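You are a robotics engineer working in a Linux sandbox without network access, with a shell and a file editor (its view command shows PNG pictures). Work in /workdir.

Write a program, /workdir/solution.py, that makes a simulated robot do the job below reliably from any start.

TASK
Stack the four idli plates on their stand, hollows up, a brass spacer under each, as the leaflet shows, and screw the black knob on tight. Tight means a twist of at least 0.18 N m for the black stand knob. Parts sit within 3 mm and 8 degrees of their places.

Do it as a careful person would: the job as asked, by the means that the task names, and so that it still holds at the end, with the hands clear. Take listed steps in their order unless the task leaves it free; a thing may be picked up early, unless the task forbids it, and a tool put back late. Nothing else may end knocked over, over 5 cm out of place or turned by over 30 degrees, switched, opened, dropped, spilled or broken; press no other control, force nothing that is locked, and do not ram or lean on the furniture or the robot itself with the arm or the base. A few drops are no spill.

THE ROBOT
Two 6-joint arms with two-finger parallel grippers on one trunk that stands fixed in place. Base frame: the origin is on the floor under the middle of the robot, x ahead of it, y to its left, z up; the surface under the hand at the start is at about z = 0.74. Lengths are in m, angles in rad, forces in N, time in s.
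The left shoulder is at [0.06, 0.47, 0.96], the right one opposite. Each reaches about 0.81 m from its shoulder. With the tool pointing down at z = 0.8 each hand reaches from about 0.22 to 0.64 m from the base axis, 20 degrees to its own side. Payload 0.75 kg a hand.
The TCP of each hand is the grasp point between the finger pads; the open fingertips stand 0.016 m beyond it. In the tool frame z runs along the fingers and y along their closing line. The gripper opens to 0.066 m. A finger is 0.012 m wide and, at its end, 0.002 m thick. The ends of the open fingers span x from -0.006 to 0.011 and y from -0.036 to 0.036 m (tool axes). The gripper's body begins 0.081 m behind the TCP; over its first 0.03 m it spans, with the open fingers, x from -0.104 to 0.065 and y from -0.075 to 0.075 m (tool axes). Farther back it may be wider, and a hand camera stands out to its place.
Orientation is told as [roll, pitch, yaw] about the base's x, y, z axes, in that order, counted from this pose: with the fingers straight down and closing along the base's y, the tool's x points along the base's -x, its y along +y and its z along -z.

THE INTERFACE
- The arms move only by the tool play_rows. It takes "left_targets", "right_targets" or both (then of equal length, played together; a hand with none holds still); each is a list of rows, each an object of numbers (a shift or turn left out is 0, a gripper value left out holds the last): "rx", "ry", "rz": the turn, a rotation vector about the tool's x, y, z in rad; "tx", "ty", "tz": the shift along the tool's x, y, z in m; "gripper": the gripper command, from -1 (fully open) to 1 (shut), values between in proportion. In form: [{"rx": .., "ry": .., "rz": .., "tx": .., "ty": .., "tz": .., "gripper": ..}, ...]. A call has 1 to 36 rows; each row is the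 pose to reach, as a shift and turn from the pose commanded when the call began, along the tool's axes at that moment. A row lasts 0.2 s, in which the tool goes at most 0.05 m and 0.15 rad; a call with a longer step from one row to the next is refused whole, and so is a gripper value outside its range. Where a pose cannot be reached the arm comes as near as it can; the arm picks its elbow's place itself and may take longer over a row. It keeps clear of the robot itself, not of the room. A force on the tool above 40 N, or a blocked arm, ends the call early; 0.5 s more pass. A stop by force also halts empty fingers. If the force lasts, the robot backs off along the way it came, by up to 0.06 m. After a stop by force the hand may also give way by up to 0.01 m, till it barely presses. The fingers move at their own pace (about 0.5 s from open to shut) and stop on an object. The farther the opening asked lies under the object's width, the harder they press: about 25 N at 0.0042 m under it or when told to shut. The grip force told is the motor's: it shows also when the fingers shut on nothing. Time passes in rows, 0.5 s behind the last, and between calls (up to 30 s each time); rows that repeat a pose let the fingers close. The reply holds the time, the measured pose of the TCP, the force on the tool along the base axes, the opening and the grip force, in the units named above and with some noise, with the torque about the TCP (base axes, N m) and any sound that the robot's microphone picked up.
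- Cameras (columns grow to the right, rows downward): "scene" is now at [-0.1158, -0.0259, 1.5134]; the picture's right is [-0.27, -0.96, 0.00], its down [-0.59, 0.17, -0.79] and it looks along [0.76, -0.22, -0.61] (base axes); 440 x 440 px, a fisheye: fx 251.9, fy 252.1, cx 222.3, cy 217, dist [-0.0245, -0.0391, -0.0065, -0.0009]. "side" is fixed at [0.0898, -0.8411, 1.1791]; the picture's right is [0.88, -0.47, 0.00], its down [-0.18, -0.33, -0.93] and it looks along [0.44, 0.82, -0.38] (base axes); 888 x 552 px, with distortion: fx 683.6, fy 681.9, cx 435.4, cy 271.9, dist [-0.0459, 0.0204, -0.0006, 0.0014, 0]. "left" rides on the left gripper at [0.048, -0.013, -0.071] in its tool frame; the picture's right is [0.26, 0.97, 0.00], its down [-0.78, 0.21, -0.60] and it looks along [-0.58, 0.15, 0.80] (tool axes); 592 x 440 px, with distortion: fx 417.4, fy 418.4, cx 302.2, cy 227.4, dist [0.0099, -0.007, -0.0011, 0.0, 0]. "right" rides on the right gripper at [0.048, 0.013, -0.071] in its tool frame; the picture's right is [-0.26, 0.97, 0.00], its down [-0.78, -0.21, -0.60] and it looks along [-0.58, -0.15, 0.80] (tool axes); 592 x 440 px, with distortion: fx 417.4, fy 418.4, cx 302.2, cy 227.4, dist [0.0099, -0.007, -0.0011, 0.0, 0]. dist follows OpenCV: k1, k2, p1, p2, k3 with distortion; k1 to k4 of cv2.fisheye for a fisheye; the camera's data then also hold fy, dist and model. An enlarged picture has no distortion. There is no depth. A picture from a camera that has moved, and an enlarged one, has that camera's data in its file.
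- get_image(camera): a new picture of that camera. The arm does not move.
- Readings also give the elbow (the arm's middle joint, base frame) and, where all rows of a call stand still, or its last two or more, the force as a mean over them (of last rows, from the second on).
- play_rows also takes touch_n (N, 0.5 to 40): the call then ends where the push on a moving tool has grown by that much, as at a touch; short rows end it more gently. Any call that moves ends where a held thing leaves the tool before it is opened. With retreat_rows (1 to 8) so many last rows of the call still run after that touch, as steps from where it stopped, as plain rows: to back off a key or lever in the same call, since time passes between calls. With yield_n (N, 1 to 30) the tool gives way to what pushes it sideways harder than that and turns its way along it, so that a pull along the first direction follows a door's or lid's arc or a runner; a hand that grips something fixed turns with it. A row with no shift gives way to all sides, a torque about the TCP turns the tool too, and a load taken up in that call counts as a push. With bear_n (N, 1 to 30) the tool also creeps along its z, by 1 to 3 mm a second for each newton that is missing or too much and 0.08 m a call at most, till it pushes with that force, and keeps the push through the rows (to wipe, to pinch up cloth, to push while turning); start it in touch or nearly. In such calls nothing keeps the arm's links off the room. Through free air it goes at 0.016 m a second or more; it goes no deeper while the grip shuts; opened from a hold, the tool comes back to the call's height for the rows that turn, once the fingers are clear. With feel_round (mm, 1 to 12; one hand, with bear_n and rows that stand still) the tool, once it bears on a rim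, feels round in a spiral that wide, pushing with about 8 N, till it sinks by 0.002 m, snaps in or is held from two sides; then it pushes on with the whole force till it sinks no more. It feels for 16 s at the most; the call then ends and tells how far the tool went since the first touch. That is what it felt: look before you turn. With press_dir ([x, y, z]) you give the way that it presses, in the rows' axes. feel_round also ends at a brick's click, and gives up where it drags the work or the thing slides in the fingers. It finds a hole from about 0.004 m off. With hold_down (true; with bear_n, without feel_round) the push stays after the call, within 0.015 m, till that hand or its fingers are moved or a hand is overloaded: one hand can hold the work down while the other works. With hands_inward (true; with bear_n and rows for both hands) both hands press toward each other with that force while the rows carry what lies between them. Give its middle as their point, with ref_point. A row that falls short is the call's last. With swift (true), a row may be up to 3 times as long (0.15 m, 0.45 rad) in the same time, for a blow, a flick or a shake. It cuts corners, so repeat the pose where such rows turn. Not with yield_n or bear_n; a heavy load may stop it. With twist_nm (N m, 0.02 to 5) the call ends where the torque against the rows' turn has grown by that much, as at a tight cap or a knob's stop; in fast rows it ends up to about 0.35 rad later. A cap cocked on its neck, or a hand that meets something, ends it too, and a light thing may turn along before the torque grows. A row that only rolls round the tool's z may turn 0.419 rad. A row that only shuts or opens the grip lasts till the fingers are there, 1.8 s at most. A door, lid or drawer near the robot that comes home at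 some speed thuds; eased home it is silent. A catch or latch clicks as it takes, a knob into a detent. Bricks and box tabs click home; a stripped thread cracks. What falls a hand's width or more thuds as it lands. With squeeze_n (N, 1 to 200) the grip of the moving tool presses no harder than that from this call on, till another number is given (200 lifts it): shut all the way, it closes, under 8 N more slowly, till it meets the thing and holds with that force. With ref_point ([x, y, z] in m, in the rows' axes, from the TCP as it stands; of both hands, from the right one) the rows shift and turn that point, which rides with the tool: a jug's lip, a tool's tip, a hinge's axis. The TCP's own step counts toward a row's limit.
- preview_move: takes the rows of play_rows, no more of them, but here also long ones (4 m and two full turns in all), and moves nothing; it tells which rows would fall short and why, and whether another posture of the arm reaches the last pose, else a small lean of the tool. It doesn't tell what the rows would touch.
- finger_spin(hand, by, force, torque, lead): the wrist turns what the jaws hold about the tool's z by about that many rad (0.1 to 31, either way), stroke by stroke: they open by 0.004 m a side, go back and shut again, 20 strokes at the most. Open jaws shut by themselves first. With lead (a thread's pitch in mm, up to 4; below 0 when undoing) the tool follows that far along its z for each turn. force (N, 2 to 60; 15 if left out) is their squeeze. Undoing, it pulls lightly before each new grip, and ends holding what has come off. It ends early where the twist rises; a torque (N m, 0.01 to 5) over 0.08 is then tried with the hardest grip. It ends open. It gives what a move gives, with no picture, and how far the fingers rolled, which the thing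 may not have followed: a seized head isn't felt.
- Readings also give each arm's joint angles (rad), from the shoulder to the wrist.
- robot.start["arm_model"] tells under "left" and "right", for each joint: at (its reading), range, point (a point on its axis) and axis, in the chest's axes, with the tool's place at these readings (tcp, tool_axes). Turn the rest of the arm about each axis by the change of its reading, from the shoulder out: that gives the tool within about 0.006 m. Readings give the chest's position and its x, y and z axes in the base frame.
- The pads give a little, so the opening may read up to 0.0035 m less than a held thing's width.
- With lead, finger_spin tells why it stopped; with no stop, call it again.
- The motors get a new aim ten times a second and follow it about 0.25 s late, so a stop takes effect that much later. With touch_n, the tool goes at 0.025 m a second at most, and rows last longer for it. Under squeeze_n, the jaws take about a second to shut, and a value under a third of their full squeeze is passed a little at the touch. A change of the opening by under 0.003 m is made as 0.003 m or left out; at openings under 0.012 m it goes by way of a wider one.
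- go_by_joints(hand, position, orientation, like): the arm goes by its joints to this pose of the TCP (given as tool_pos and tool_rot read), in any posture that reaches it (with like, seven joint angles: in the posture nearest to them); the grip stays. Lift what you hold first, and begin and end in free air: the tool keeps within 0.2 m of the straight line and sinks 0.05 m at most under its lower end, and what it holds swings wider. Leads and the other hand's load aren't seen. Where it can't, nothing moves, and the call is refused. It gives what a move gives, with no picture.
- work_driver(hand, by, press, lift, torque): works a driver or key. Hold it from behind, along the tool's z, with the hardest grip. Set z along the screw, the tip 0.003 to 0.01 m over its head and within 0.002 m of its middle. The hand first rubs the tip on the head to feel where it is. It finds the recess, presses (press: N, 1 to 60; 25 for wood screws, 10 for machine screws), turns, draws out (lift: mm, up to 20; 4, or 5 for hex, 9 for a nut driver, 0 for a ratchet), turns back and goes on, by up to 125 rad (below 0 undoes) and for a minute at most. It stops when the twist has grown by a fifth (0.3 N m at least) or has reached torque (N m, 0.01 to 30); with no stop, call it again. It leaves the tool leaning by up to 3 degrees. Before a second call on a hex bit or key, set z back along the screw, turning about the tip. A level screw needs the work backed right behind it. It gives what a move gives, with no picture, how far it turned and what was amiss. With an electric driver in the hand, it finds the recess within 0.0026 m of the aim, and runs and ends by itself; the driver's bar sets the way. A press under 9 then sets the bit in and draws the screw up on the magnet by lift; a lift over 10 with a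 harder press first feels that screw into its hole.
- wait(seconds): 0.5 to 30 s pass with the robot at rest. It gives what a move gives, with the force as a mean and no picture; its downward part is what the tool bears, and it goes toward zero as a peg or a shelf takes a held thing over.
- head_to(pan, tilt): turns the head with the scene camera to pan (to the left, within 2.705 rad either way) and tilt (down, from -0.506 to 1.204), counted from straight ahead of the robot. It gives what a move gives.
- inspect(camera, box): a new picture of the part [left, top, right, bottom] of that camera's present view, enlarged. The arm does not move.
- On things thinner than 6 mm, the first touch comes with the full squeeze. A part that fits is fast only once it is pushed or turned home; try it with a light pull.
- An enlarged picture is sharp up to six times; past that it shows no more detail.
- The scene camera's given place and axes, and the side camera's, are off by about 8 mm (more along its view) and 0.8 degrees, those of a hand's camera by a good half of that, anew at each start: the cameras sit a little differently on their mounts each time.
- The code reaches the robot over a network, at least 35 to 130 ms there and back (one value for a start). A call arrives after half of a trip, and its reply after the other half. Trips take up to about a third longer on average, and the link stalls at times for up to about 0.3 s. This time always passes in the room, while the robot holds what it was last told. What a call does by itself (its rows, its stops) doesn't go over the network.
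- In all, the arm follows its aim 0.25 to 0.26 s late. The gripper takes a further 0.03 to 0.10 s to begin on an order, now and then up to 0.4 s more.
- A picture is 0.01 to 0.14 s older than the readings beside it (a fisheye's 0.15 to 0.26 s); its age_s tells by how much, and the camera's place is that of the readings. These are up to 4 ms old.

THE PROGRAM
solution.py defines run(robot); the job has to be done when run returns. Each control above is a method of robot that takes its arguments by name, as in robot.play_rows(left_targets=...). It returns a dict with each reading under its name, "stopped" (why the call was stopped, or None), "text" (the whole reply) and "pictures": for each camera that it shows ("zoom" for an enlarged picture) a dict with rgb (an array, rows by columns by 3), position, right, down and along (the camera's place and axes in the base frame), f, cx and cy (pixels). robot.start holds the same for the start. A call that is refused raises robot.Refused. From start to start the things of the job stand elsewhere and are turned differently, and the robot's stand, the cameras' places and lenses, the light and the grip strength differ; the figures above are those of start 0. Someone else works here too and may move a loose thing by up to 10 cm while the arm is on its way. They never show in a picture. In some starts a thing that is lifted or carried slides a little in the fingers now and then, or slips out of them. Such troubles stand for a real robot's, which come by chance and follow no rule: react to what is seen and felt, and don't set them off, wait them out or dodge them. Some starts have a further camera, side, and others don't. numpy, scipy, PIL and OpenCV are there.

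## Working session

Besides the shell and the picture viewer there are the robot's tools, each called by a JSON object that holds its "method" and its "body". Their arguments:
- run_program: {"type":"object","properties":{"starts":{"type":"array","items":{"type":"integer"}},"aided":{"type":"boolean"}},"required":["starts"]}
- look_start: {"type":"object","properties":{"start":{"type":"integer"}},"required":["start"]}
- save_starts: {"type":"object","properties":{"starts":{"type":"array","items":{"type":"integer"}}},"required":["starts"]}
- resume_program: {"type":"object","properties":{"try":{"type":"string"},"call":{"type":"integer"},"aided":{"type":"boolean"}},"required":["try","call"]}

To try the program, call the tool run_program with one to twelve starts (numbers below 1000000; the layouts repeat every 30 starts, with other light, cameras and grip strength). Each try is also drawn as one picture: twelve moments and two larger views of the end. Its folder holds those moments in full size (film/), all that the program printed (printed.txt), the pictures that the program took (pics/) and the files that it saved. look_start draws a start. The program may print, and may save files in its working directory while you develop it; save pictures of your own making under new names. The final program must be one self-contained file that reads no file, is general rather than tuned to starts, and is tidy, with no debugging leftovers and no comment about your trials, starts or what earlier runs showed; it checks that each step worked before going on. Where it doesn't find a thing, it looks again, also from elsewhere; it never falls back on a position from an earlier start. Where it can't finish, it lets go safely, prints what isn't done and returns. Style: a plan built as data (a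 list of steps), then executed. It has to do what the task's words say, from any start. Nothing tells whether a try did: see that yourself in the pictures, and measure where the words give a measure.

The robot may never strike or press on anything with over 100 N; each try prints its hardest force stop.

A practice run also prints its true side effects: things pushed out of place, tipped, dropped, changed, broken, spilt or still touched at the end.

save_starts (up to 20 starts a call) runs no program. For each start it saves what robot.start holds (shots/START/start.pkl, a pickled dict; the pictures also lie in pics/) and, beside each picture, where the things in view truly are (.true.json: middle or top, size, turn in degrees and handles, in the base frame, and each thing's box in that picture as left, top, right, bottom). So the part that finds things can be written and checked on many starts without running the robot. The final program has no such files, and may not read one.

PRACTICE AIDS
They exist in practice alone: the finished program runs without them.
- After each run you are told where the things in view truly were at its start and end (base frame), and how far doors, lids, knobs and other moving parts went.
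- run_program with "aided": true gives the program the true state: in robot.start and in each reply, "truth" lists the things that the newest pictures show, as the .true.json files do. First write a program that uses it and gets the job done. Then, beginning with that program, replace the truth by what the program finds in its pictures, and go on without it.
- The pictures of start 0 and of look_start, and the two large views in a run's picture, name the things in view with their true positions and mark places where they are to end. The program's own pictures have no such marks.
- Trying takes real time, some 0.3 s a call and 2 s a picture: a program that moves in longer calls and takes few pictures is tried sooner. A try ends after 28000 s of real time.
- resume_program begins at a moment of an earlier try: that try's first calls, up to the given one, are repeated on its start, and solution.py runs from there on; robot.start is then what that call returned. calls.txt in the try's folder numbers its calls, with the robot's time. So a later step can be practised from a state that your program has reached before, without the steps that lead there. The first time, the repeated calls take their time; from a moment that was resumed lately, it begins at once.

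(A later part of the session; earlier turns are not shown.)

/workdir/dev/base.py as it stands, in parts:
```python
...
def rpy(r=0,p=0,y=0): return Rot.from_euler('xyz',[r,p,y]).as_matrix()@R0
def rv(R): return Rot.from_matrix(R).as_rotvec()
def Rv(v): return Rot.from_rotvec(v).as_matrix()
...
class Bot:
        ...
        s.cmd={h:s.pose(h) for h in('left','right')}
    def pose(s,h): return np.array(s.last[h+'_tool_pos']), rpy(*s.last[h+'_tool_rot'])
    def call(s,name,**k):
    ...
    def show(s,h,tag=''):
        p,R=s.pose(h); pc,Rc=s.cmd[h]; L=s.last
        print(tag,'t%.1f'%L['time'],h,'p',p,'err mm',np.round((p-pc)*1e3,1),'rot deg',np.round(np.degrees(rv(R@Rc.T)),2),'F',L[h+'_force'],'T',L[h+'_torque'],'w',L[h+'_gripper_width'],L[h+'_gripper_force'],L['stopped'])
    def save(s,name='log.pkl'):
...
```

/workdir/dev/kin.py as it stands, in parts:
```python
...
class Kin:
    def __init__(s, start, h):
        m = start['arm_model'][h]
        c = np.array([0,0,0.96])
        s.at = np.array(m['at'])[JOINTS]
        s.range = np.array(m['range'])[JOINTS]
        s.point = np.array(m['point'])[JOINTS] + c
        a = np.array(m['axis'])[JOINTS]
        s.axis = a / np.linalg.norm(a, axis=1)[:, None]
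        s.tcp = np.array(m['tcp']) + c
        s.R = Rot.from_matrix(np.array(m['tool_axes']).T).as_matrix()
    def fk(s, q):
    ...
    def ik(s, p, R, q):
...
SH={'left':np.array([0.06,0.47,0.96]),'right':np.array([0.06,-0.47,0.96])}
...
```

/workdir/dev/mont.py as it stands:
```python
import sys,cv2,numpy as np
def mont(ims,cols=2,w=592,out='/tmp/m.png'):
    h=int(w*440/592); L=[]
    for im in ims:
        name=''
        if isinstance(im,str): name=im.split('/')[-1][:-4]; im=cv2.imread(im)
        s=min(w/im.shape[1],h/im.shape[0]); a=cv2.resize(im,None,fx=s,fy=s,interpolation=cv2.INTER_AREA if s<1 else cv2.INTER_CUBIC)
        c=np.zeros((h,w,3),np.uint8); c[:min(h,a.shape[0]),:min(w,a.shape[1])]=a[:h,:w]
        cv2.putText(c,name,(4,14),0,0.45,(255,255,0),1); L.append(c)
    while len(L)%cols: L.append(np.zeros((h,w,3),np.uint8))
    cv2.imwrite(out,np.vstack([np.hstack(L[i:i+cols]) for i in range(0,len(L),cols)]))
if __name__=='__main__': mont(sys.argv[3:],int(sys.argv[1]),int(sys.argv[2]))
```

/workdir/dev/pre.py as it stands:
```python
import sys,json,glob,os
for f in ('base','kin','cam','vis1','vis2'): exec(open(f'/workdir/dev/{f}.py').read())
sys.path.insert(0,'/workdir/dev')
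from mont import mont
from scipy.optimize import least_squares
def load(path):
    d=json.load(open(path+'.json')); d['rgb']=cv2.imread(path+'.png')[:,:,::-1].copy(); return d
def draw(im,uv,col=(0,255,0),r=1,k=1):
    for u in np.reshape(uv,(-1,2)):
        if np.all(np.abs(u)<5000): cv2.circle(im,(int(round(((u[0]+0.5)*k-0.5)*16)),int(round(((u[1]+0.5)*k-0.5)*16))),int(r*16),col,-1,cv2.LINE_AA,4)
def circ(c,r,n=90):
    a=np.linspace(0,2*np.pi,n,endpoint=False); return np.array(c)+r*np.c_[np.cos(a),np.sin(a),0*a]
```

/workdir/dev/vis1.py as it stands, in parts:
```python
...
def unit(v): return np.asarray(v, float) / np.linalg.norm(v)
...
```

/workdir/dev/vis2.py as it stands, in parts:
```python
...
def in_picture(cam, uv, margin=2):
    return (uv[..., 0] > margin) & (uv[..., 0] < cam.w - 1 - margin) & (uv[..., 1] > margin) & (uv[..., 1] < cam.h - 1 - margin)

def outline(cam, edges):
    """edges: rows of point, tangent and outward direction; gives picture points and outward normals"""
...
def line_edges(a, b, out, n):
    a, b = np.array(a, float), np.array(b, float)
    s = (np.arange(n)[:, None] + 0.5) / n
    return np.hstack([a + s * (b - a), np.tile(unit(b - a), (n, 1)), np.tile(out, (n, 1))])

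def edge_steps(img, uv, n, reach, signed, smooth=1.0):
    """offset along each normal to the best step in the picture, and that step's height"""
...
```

View /tmp/m.png

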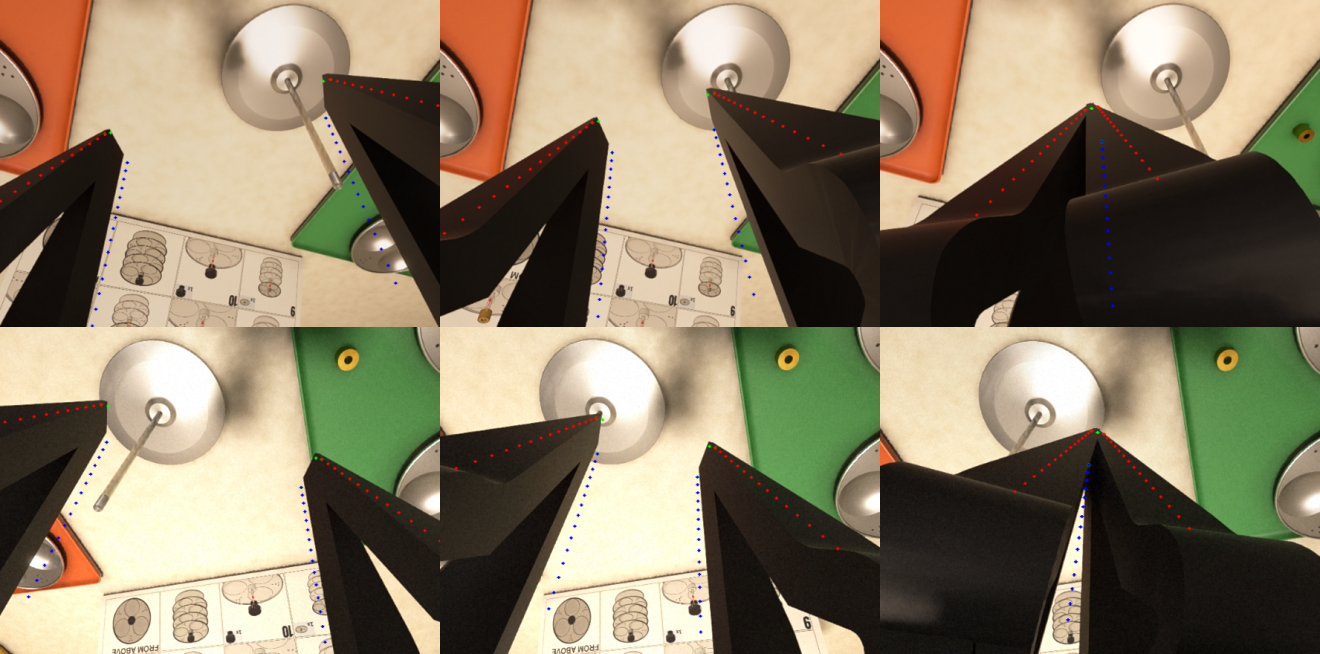

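```bash
cd /workdir/dev; cat > /tmp/t.py <<'EOF'
exec(open('/workdir/dev/pre.py').read())
X=pickle.load(open('/tmp/calx.pkl','rb'))
PICS=[]; M={'left':[],'right':[]}
for s in (0,2,4):
    st,tags=pickle.load(open(f'/workdir/runs/006_start{s}/cal.pkl','rb'))
    for h,tag,pl,rd,cmd,pic in tags:
        c=Cam(pic); p=np.array(rd[h+'_tool_pos']); R=rpy(*rd[h+'_tool_rot'])
        M[h].append(np.r_[R.T@(c.pos-p),rv(R.T@c.R)])
        if tag=='finger':
            if s==0 and h=='right': print(c.pos*1e3,np.degrees(rv(c.R)),p*1e3,rd[h+'_tool_rot'],rd[h+'_joint angles'])
            if rd[h+'_gripper_width']>0.03: PICS.append((s,h,rd[h+'_gripper_width'],c,np.log(c.rgb.astype(np.float32).mean(2)+40)))
MN={h:np.mean(M[h],0) for h in M}
for h in M: print(h,np.round(MN[h],5).tolist(),np.std(M[h],0)*1e3)
def fingers(m,w):
    x1,x3,t,a,ay,c1,c2,dw=m; E=[]
    for s in (1,-1):
        y=w/2+dw
        E+=[line_edges([x3-0.002*a,s*(y+0.002*ay),0.014],[x3-0.04*a,s*(y+0.04*ay),-0.024],[0,-s,0],20),
            line_edges([x1-0.0015,s*y,0.016],[x3+0.0015,s*y,0.016],[0,-s,0],8),
            line_edges([x1+0.002*c1,s*(y+t+0.002*c2),0.014],[x1+0.028*c1,s*(y+t+0.028*c2),-0.012],[1,0,1],20)]
    return np.vstack(E)
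keys=sorted({(s,h) for s,h,*_ in PICS})
def setcam(c,h,x): c.pos=MN[h][:3]+x[:3]; c.R=Rv(x[3:6])@Rv(MN[h][3:])
v=np.r_[[0.008,-0.003,0.002,0.15,0,0.2,0.45,0.0005],np.concatenate([X[k][6:12] for k in keys])]; v0=v.copy()
for reach in (25,20,12,6,3,2):
    O=[]
    for s,h,w,c,g in PICS:
        i=8+6*keys.index((s,h)); setcam(c,h,v[i:i+6]); uv,n=outline(c,fingers(v[:8],w)); d,a=edge_steps(g,uv,n,reach,True); O.append((uv+d[:,None]*n,n,(a>0.25)&in_picture(c,uv,5)))
    def r(v):
        o=[]
        for (s,h,w,c,g),(q,n,ok) in zip(PICS,O):
            i=8+6*keys.index((s,h)); setcam(c,h,v[i:i+6]); uv,n=outline(c,fingers(v[:8],w)); o.append((((uv-q)*n).sum(1))[ok]/max(0.3,reach/6))
        return np.r_[np.concatenate(o),((v[8:]-v0[8:]).reshape(-1,6)/[.0007,.0007,.002,.003,.003,.003]).ravel()]
    S=least_squares(r,v,loss='soft_l1',x_scale='jac',max_nfev=15); v=S.x
    print(reach,v[:8]*[1e3,1e3,1e3,1,1,1,1,1e3],np.median(np.abs(S.fun))*max(0.3,reach/6),len(S.fun))
for k,a,b in zip(keys,v[8:].reshape(-1,6),v0[8:].reshape(-1,6)): print(k,(a[:3]*1e3).round(1),(b[:3]*1e3).round(1),np.degrees(a[3:]).round(2),np.degrees(b[3:]).round(2))
ims=[]
for s,h,w,c,g in PICS[::7][:2]:
    i=8+6*keys.index((s,h)); setcam(c,h,v[i:i+6]); im=c.rgb[:,:,::-1].copy(); draw(im,outline(c,fingers(v[:8],w))[0]); ims.append(im)
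mont(ims,2,592)
EOF
python3 /tmp/t.py
```

```text
[ 373.  -118.2 1062. ] [ 88.6117 125.6059  41.7959] [ 419.9 -100.6  991.1] [0.003, -0.001, 0.602] [0.798, 0.585, 0.0, 0.939, 0.003, 1.614, 0.195]
[ 373.  -118.1 1062.1] [ 88.6087 125.598   41.8164] [ 419.9 -100.5  991.2] [0.003, -0.001, 0.602] [0.798, 0.586, 0.0, 0.939, 0.003, 1.614, 0.195]
[ 373.1 -118.1 1062.1] [ 88.6063 125.5898  41.8382] [ 420.  -100.4  991.2] [0.003, -0.003, 0.602] [0.798, 0.586, 0.0, 0.937, 0.003, 1.614, 0.195]
[ 373.1 -118.  1062.1] [ 88.601  125.5899  41.8458] [ 420.1 -100.4  991.2] [0.003, -0.003, 0.602] [0.798, 0.586, 0.0, 0.937, 0.003, 1.614, 0.195]
[ 373.2 -118.  1062.1] [ 88.5997 125.5901  41.8507] [ 420.1 -100.3  991.2] [0.003, -0.003, 0.602] [0.798, 0.586, 0.0, 0.937, 0.003, 1.614, 0.195]
left [0.0487, -0.01297, -0.06994, -0.54376, -0.41816, 1.26407] [0.4297 0.3241 0.6604 1.0042 1.3314 1.2083]
right [0.04811, 0.01272, -0.0713, -0.44824, -0.58211, 1.75944] [0.5111 0.4327 0.2227 1.267  1.241  1.143 ]
25 [ 8.3072 -1.5066  1.6944  0.353   0.096   0.2052  0.4292 -0.0042] 0.20022805178273195 1757
20 [ 8.2051 -1.539   1.878   0.3636  0.1015  0.2052  0.429  -0.003 ] 0.19395615511442582 1761
12 [ 8.1631 -1.5544  2.0239  0.3594  0.0997  0.2041  0.4319 -0.0127] 0.14526421835677109 1759
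6 [ 8.1669 -1.5542  2.0531  0.356   0.0981  0.2042  0.4316 -0.0181] 0.11882323298126812 1741
3 [ 8.1599 -1.541   2.1067  0.3575  0.0988  0.2044  0.4308 -0.0246] 0.11150875377470029 1741
2 [ 8.1615 -1.5344  2.1224  0.358   0.099   0.2045  0.4304 -0.0257] 0.11112862093541556 1740
(0, 'left') [-0.7  5.3 -3.6] [ 0.3  5.2 -2.3] [0.14 0.08 0.18] [ 0.2   0.08 -0.13]
(0, 'right') [-1.9  2.2  1.7] [-1.1  2.   1.9] [ 0.17 -0.54  0.28] [ 0.01 -0.62 -0.21]
(2, 'left') [1.1 3.4 0.5] [1.7 3.9 1.6] [ 0.16 -0.14 -0.01] [ 0.37 -0.15 -0.1 ]
(2, 'right') [ 4.5  1.3 -5.8] [ 3.8  1.4 -6. ] [ 0.1  -0.34 -0.23] [-0.02 -0.24  0.06]
(4, 'left') [-3.1 -0.2 -7.3] [-3.9  1.  -7.9] [ 0.2   0.19 -0.19] [ 0.36  0.31 -0.1 ]
(4, 'right') [ 5.6  1.4 -4.6] [ 4.8  2.3 -3.4] [ 0.2   0.05 -0.35] [ 0.28 -0.11  0.18]
```

View /tmp/m.png

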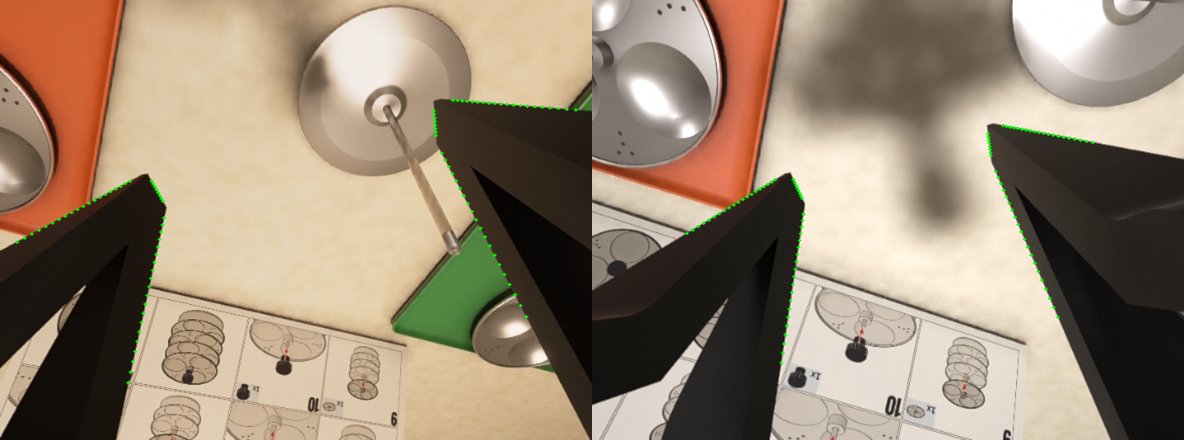

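```bash
cd /workdir/dev; cat > /tmp/t.py <<'EOF'
exec(open('/workdir/dev/pre.py').read())
out=pickle.load(open('/tmp/cal.pkl','rb'))
MP={'left':np.array([0.0484,-0.01285,-0.0706]),'right':np.array([0.0484,0.01285,-0.0706])}
MR={'left':Rv([-0.54376,-0.41816,1.26407]),'right':Rv([-0.44824,-0.58211,1.75944])}
for s,(am,L) in out.items():
  for h in SH:
    K=Kin({'arm_model':am},h); D=[l for l in L if l[0]==h and l[1]=='hyst' and l[-1]['rms']<0.2]
    A=[];B=[];C=[];E=[]
    for l in D:
        f=l[-1]; loc=l[9].T@(f['centre']-l[8]); Rt=l[9]@MR[h].T; pt=l[8]-Rt@MP[h]
        A.append(f['centre']); B.append(l[5]+l[6]@(MP[h]+MR[h]@loc)); C.append(l[5]+Rt@(MP[h]+MR[h]@loc)); E.append(pt-l[5])
    print(s,h,'cam',np.std(A,0).round(5)*1e3,'read',np.std(B,0).round(5)*1e3,'mix',np.std(C,0).round(5)*1e3,'diff',np.mean(E,0).round(5)*1e3,np.std(E,0).round(5)*1e3)
    D=[l for l in L if l[0]==h]; dq=[];prev=None
    for l in D:
        Rt=l[9]@MR[h].T; pt=l[8]-Rt@MP[h]; q=K.ik(pt,Rt,l[4])[0]; qc=K.ik(*l[7],l[4])[0]
        if prev is not None: dq.append(np.r_[qc-q,q-prev])
        prev=q
    dq=np.array(dq)*1e3
    print('    lag when moving + / -:',[ (np.round(np.median(dq[dq[:,6+j]>3,j]),1),np.round(np.median(dq[dq[:,6+j]<-3,j]),1)) for j in range(6)].__repr__().replace('np.float64',''), 'sd+',[float(np.round(np.std(dq[dq[:,6+j]>3,j]),1)) for j in range(6)])
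    if s==2 and h=='right': print(dq[9:30].round(1))
EOF
python3 /tmp/t.py
```

```text
0 left cam [0.33 0.32 0.21] read [0.36 0.28 0.09] mix [0.36 0.26 0.11] diff [-0.22 -0.64 -0.18] [0.2  0.17 0.2 ]
    lag when moving + / -: [((-1.4), (-5.3)), ((-1.6), (-12.3)), ((4.4), (-6.9)), ((-16.0), (-14.8)), ((3.3), (-3.5)), ((8.9), (4.8))] sd+ [3.0, 7.1, 4.1, 6.5, 5.3, 3.0]
0 right cam [0.14 0.21 0.11] read [0.17 0.25 0.22] mix [0.15 0.2  0.22] diff [ 0.38 -0.63  0.82] [0.2  0.14 0.16]
    lag when moving + / -: [((4.7), (0.2)), ((5.9), (-6.9)), ((5.5), (-5.7)), ((-12.8), (-14.8)), ((1.8), (-0.5)), ((17.9), (11.5))] sd+ [1.2, 4.7, 4.0, 8.1, 3.9, 6.6]
2 left cam [0.25 0.17 0.14] read [0.19 0.15 0.26] mix [0.2  0.17 0.26] diff [-0.23  0.27 -0.13] [0.14 0.14 0.21]
    lag when moving + / -: [((-25.4), (-35.6)), ((-100.7), (-108.5)), ((135.4), (139.1)), ((41.1), (17.7)), ((-127.2), (-136.4)), ((-9.6), (-45.3))] sd+ [28.1, 37.7, 41.3, 180.9, 48.0, 29.3]
2 right cam [0.12 0.12 0.16] read [0.14 0.14 0.15] mix [0.13 0.13 0.13] diff [-0.15 -0.16  0.79] [0.19 0.14 0.23]
    lag when moving + / -: [((-33.8), (-43.1)), ((-100.8), (-108.0)), ((133.2), (126.3)), ((32.0), (20.7)), ((-130.1), (-139.9)), ((-24.1), (-50.4))] sd+ [12.9, 31.6, 41.7, 160.5, 38.3, 23.2]
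[[ -11.7 -139.   155.     7.3 -131.6    7.3  216.    13.4   -8.9   72.4   17.9 1779.8]
 [ -43.  -151.8  144.5   43.6 -109.8  -50.4 -126.3 -607.7  692.1   18.  -337.  -870.6]
 [ -42.9 -110.1  135.2   37.7 -128.7  -53.    -1.2 -147.7  362.7   -8.7 -141.7  -14.4]
 [ -43.1  -97.1  127.7   39.5 -137.6  -56.1   -8.1    0.7   -4.2    0.4    7.3   -7. ]
 [ -45.   -90.8  124.1   42.  -138.6  -60.8   -6.1    7.3   -8.1   -0.5   -0.4   -4.9]
 [ -38.5 -104.1  136.1   40.  -137.7  -52.7    1.5   -0.2   -0.2   -0.1    0.5    1.5]
 [ -38.9 -107.   137.5   37.9 -137.5  -51.     8.8  -10.9   10.3   -0.1    1.5    8.4]
 [ -33.7 -106.8  134.5   35.5 -135.4  -44.1    3.4  -14.1   14.6    0.2   -0.1    3.7]
 [ -42.6  -94.   122.9   37.8 -137.5  -54.5    0.3    1.2    0.1    0.     0.1   -0.2]
 [ -35.2  -96.7  120.8   33.  -136.7  -44.9   13.9    8.3   -2.7   -0.4   -2.5   15.7]
 [ -26.5  -97.5  122.7   28.5 -137.4  -31.3   12.4    6.6   -6.8   -0.6   -0.9   11.4]
 [ -37.3 -103.8  128.2   33.8 -135.8  -46.7  -10.2    0.5   -0.6   -0.2    0.    -9.6]
 [ -43.9 -108.2  132.4   39.  -134.4  -56.5  -14.8   -1.1    0.5   -0.1    0.3  -15.6]
 [ -49.4 -108.   137.    44.4 -134.2  -65.7  -16.3   -5.5   -0.2   -0.3    1.6  -16.5]
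 [ -40.3 -102.6  132.3   39.5 -136.4  -52.4   12.7   -0.1    0.2   -0.3    0.3   12.4]
 [ -40.7 -113.7  126.    37.7 -130.5  -50.4    0.4   -4.6    0.    -0.1   16.     0.3]
 [ -40.3 -116.1  125.    35.4 -126.2  -49.3   -0.4  -12.7   -5.5    0.6   17.3    1.1]
 [ -41.9  -97.4  131.7   37.5 -140.9  -53.     1.5   -3.6   -0.2   -0.3   -7.     1.5]
 [ -41.9  -91.8  137.4   39.1 -144.5  -54.     0.1   10.1    0.6    0.3  -18.3   -1.3]
 [ -41.5  -86.8  130.7   41.7 -143.4  -55.5   -0.4   11.1   12.7   -0.6  -23.2   -1. ]
 [ -41.2 -102.9  123.4   40.5 -130.1  -52.6   -0.4   -0.1    1.3   -0.8    8.8   -0.4]]
4 left cam [0.39 0.16 0.27] read [0.32 0.2  0.24] mix [0.3  0.18 0.21] diff [-0.29  0.48 -1.71] [0.19 0.14 0.15]
    lag when moving + / -: [((4.1), (-3.2)), ((2.6), (-16.0)), ((1.7), (-12.9)), ((-15.9), (-11.8)), ((12.1), (7.7)), ((10.1), (8.8))] sd+ [2.0, 10.1, 4.3, 4.9, 5.2, 5.7]
4 right cam [0.35 0.31 0.32] read [0.35 0.35 0.35] mix [0.35 0.33 0.34] diff [0.73 0.58 0.82] [0.16 0.13 0.13]
    lag when moving + / -: [((2.0), (-4.7)), ((2.7), (-11.1)), ((11.8), (-1.7)), ((-4.4), (-10.0)), ((-2.4), (-8.4)), ((8.6), (-0.9))] sd+ [2.1, 4.2, 5.0, 2.5, 4.6, 3.7]
```

```bash
cd /workdir/dev; cat >> vis2.py <<'EOF'

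def arc_edges(centre, A, r, z, n, a0=0.0, a1=2 * math.pi, sign=1):
    a = a0 + (a1 - a0) * (np.arange(n) + 0.5) / n
    out = np.c_[np.cos(a), np.sin(a), 0 * a] @ A.T
    return np.hstack([centre + r * out + z * A[:, 2], np.cross(A[:, 2], out), sign * out])

def facing(cam, centre, A, r):
    """the angles round an upright cylinder between which its wall faces the camera"""
    v = A.T @ (cam.pos - centre)
    mid, half = math.atan2(v[1], v[0]), math.acos(min(0.95, r / math.hypot(v[0], v[1])))
    return mid - half, mid + half

def wall_edges(cam, centre, A, r, z0, z1, n):
    sides = []
    for a in facing(cam, centre, A, r):
        out = A @ [math.cos(a), math.sin(a), 0]
        sides.append(line_edges(centre + r * out + z0 * A[:, 2], centre + r * out + z1 * A[:, 2], out, n))
    return np.vstack(sides)

def near_edges(cam, centre, A, r, z, n):
    return arc_edges(centre, A, r, z, n, *facing(cam, centre, A, r))

def far_edges(cam, centre, A, r, z, n):
    a0, a1 = facing(cam, centre, A, r)
    return arc_edges(centre, A, r, z, n, a1, a0 + 2 * math.pi)
EOF
cat > /tmp/t.py <<'EOF'
exec(open('/workdir/dev/pre.py').read())
X=pickle.load(open('/tmp/calx.pkl','rb')); am=pickle.load(open('/tmp/cal.pkl','rb'))[0][0]
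MP={'left':np.array([0.0487,-0.01297,-0.06994]),'right':np.array([0.04811,0.01272,-0.0713])}
MR={'left':Rv([-0.54376,-0.41816,1.26407]),'right':Rv([-0.44824,-0.58211,1.75944])}
def true_cam(path,h):
    c=Cam(load(path)); K=Kin({'arm_model':am},h); Rt=c.R@MR[h].T; pt=c.pos-Rt@MP[h]; q=K.ik(pt,Rt,K.at)[0]; x=X[0,h]
    p,R,_=K.fk(q+x[:6]+np.r_[0,x[17:22]]*[0,1,1,0,0,0]); c.pos=p+R@(MP[h]+x[6:9]); c.R=R@Rv(x[9:12])@MR[h]; return c
R='/workdir/runs/005_start0/pics/'
def shift(c,P,uv):
    d=c.ray(np.array(uv,float)); v=P-c.pos; c.pos=c.pos+(v-d*np.linalg.norm(v))
ims=[]; I=np.eye(3)
# side camera zoom of the stand: vertical profile
c=Cam(load('/workdir/runs/002_start0/pics/003_zoom')); f=np.array([0.461,0.003,0.74])
shift(c,f+[0,0,0.18],(428,43))
def unproj(c,uv,axis_pt):
    d=c.ray(np.array(uv,float)); v=axis_pt-c.pos; hz=unit([v[0],v[1],0]); t=(v@hz)/(d@hz); P=c.pos+t*d-axis_pt; return np.round(np.array([np.cross(hz,P)[2],P[2]])*1e3,1)
for n,uv in dict(tip=(428,43),thr=(429,75),base=(437,421),rimL=(276,455),rimR=(599,448),bossL=(402,433),bossR=(474,431)).items(): print(n,unproj(c,uv,f))
c=true_cam(R+'022_right','right'); im=cv2.resize(c.rgb[:,:,::-1],None,fx=3,fy=3,interpolation=cv2.INTER_CUBIC)
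E=np.vstack([near_edges(c,f,I,0.068,0,40),arc_edges(f,I,0.068,0.004,80),arc_edges(f,I,0.009,0.015,20),wall_edges(c,f,I,0.003,0.02,0.18,30)])
draw(im,outline(c,E)[0],k=3); ims.append(im[60:500,580:1172]); ims.append(im[680:1120,640:1232])
k=np.array([0.575,-0.446,0.744]); c=true_cam(R+'018_zoom','right'); im=c.rgb[:,:,::-1].copy(); im=(255*(im/255.)**0.5).astype(np.uint8)
E=np.vstack([near_edges(c,k,I,0.009,0,20),wall_edges(c,k,I,0.009,0,0.015,8),near_edges(c,k,I,0.016,0.015,30),wall_edges(c,k,I,0.016,0.015,0.027,8),far_edges(c,k,I,0.015,0.029,30)])
draw(im,outline(c,E)[0]); ims.append(im)
c=true_cam(R+'025_zoom','left'); ims.append(cv2.resize(c.rgb[60:200,100:290,::-1],(592,440),interpolation=cv2.INTER_CUBIC))
mont(ims,2,592)
EOF
python3 /tmp/t.py
```

```text
tip [  0. 180.]
thr [ -0.  166.9]
base [ 0.7 16.4]
rimL [68.4  3.1]
rimR [-67.3   1.4]
bossL [15.5 11.4]
bossR [-14.7  11.2]
```

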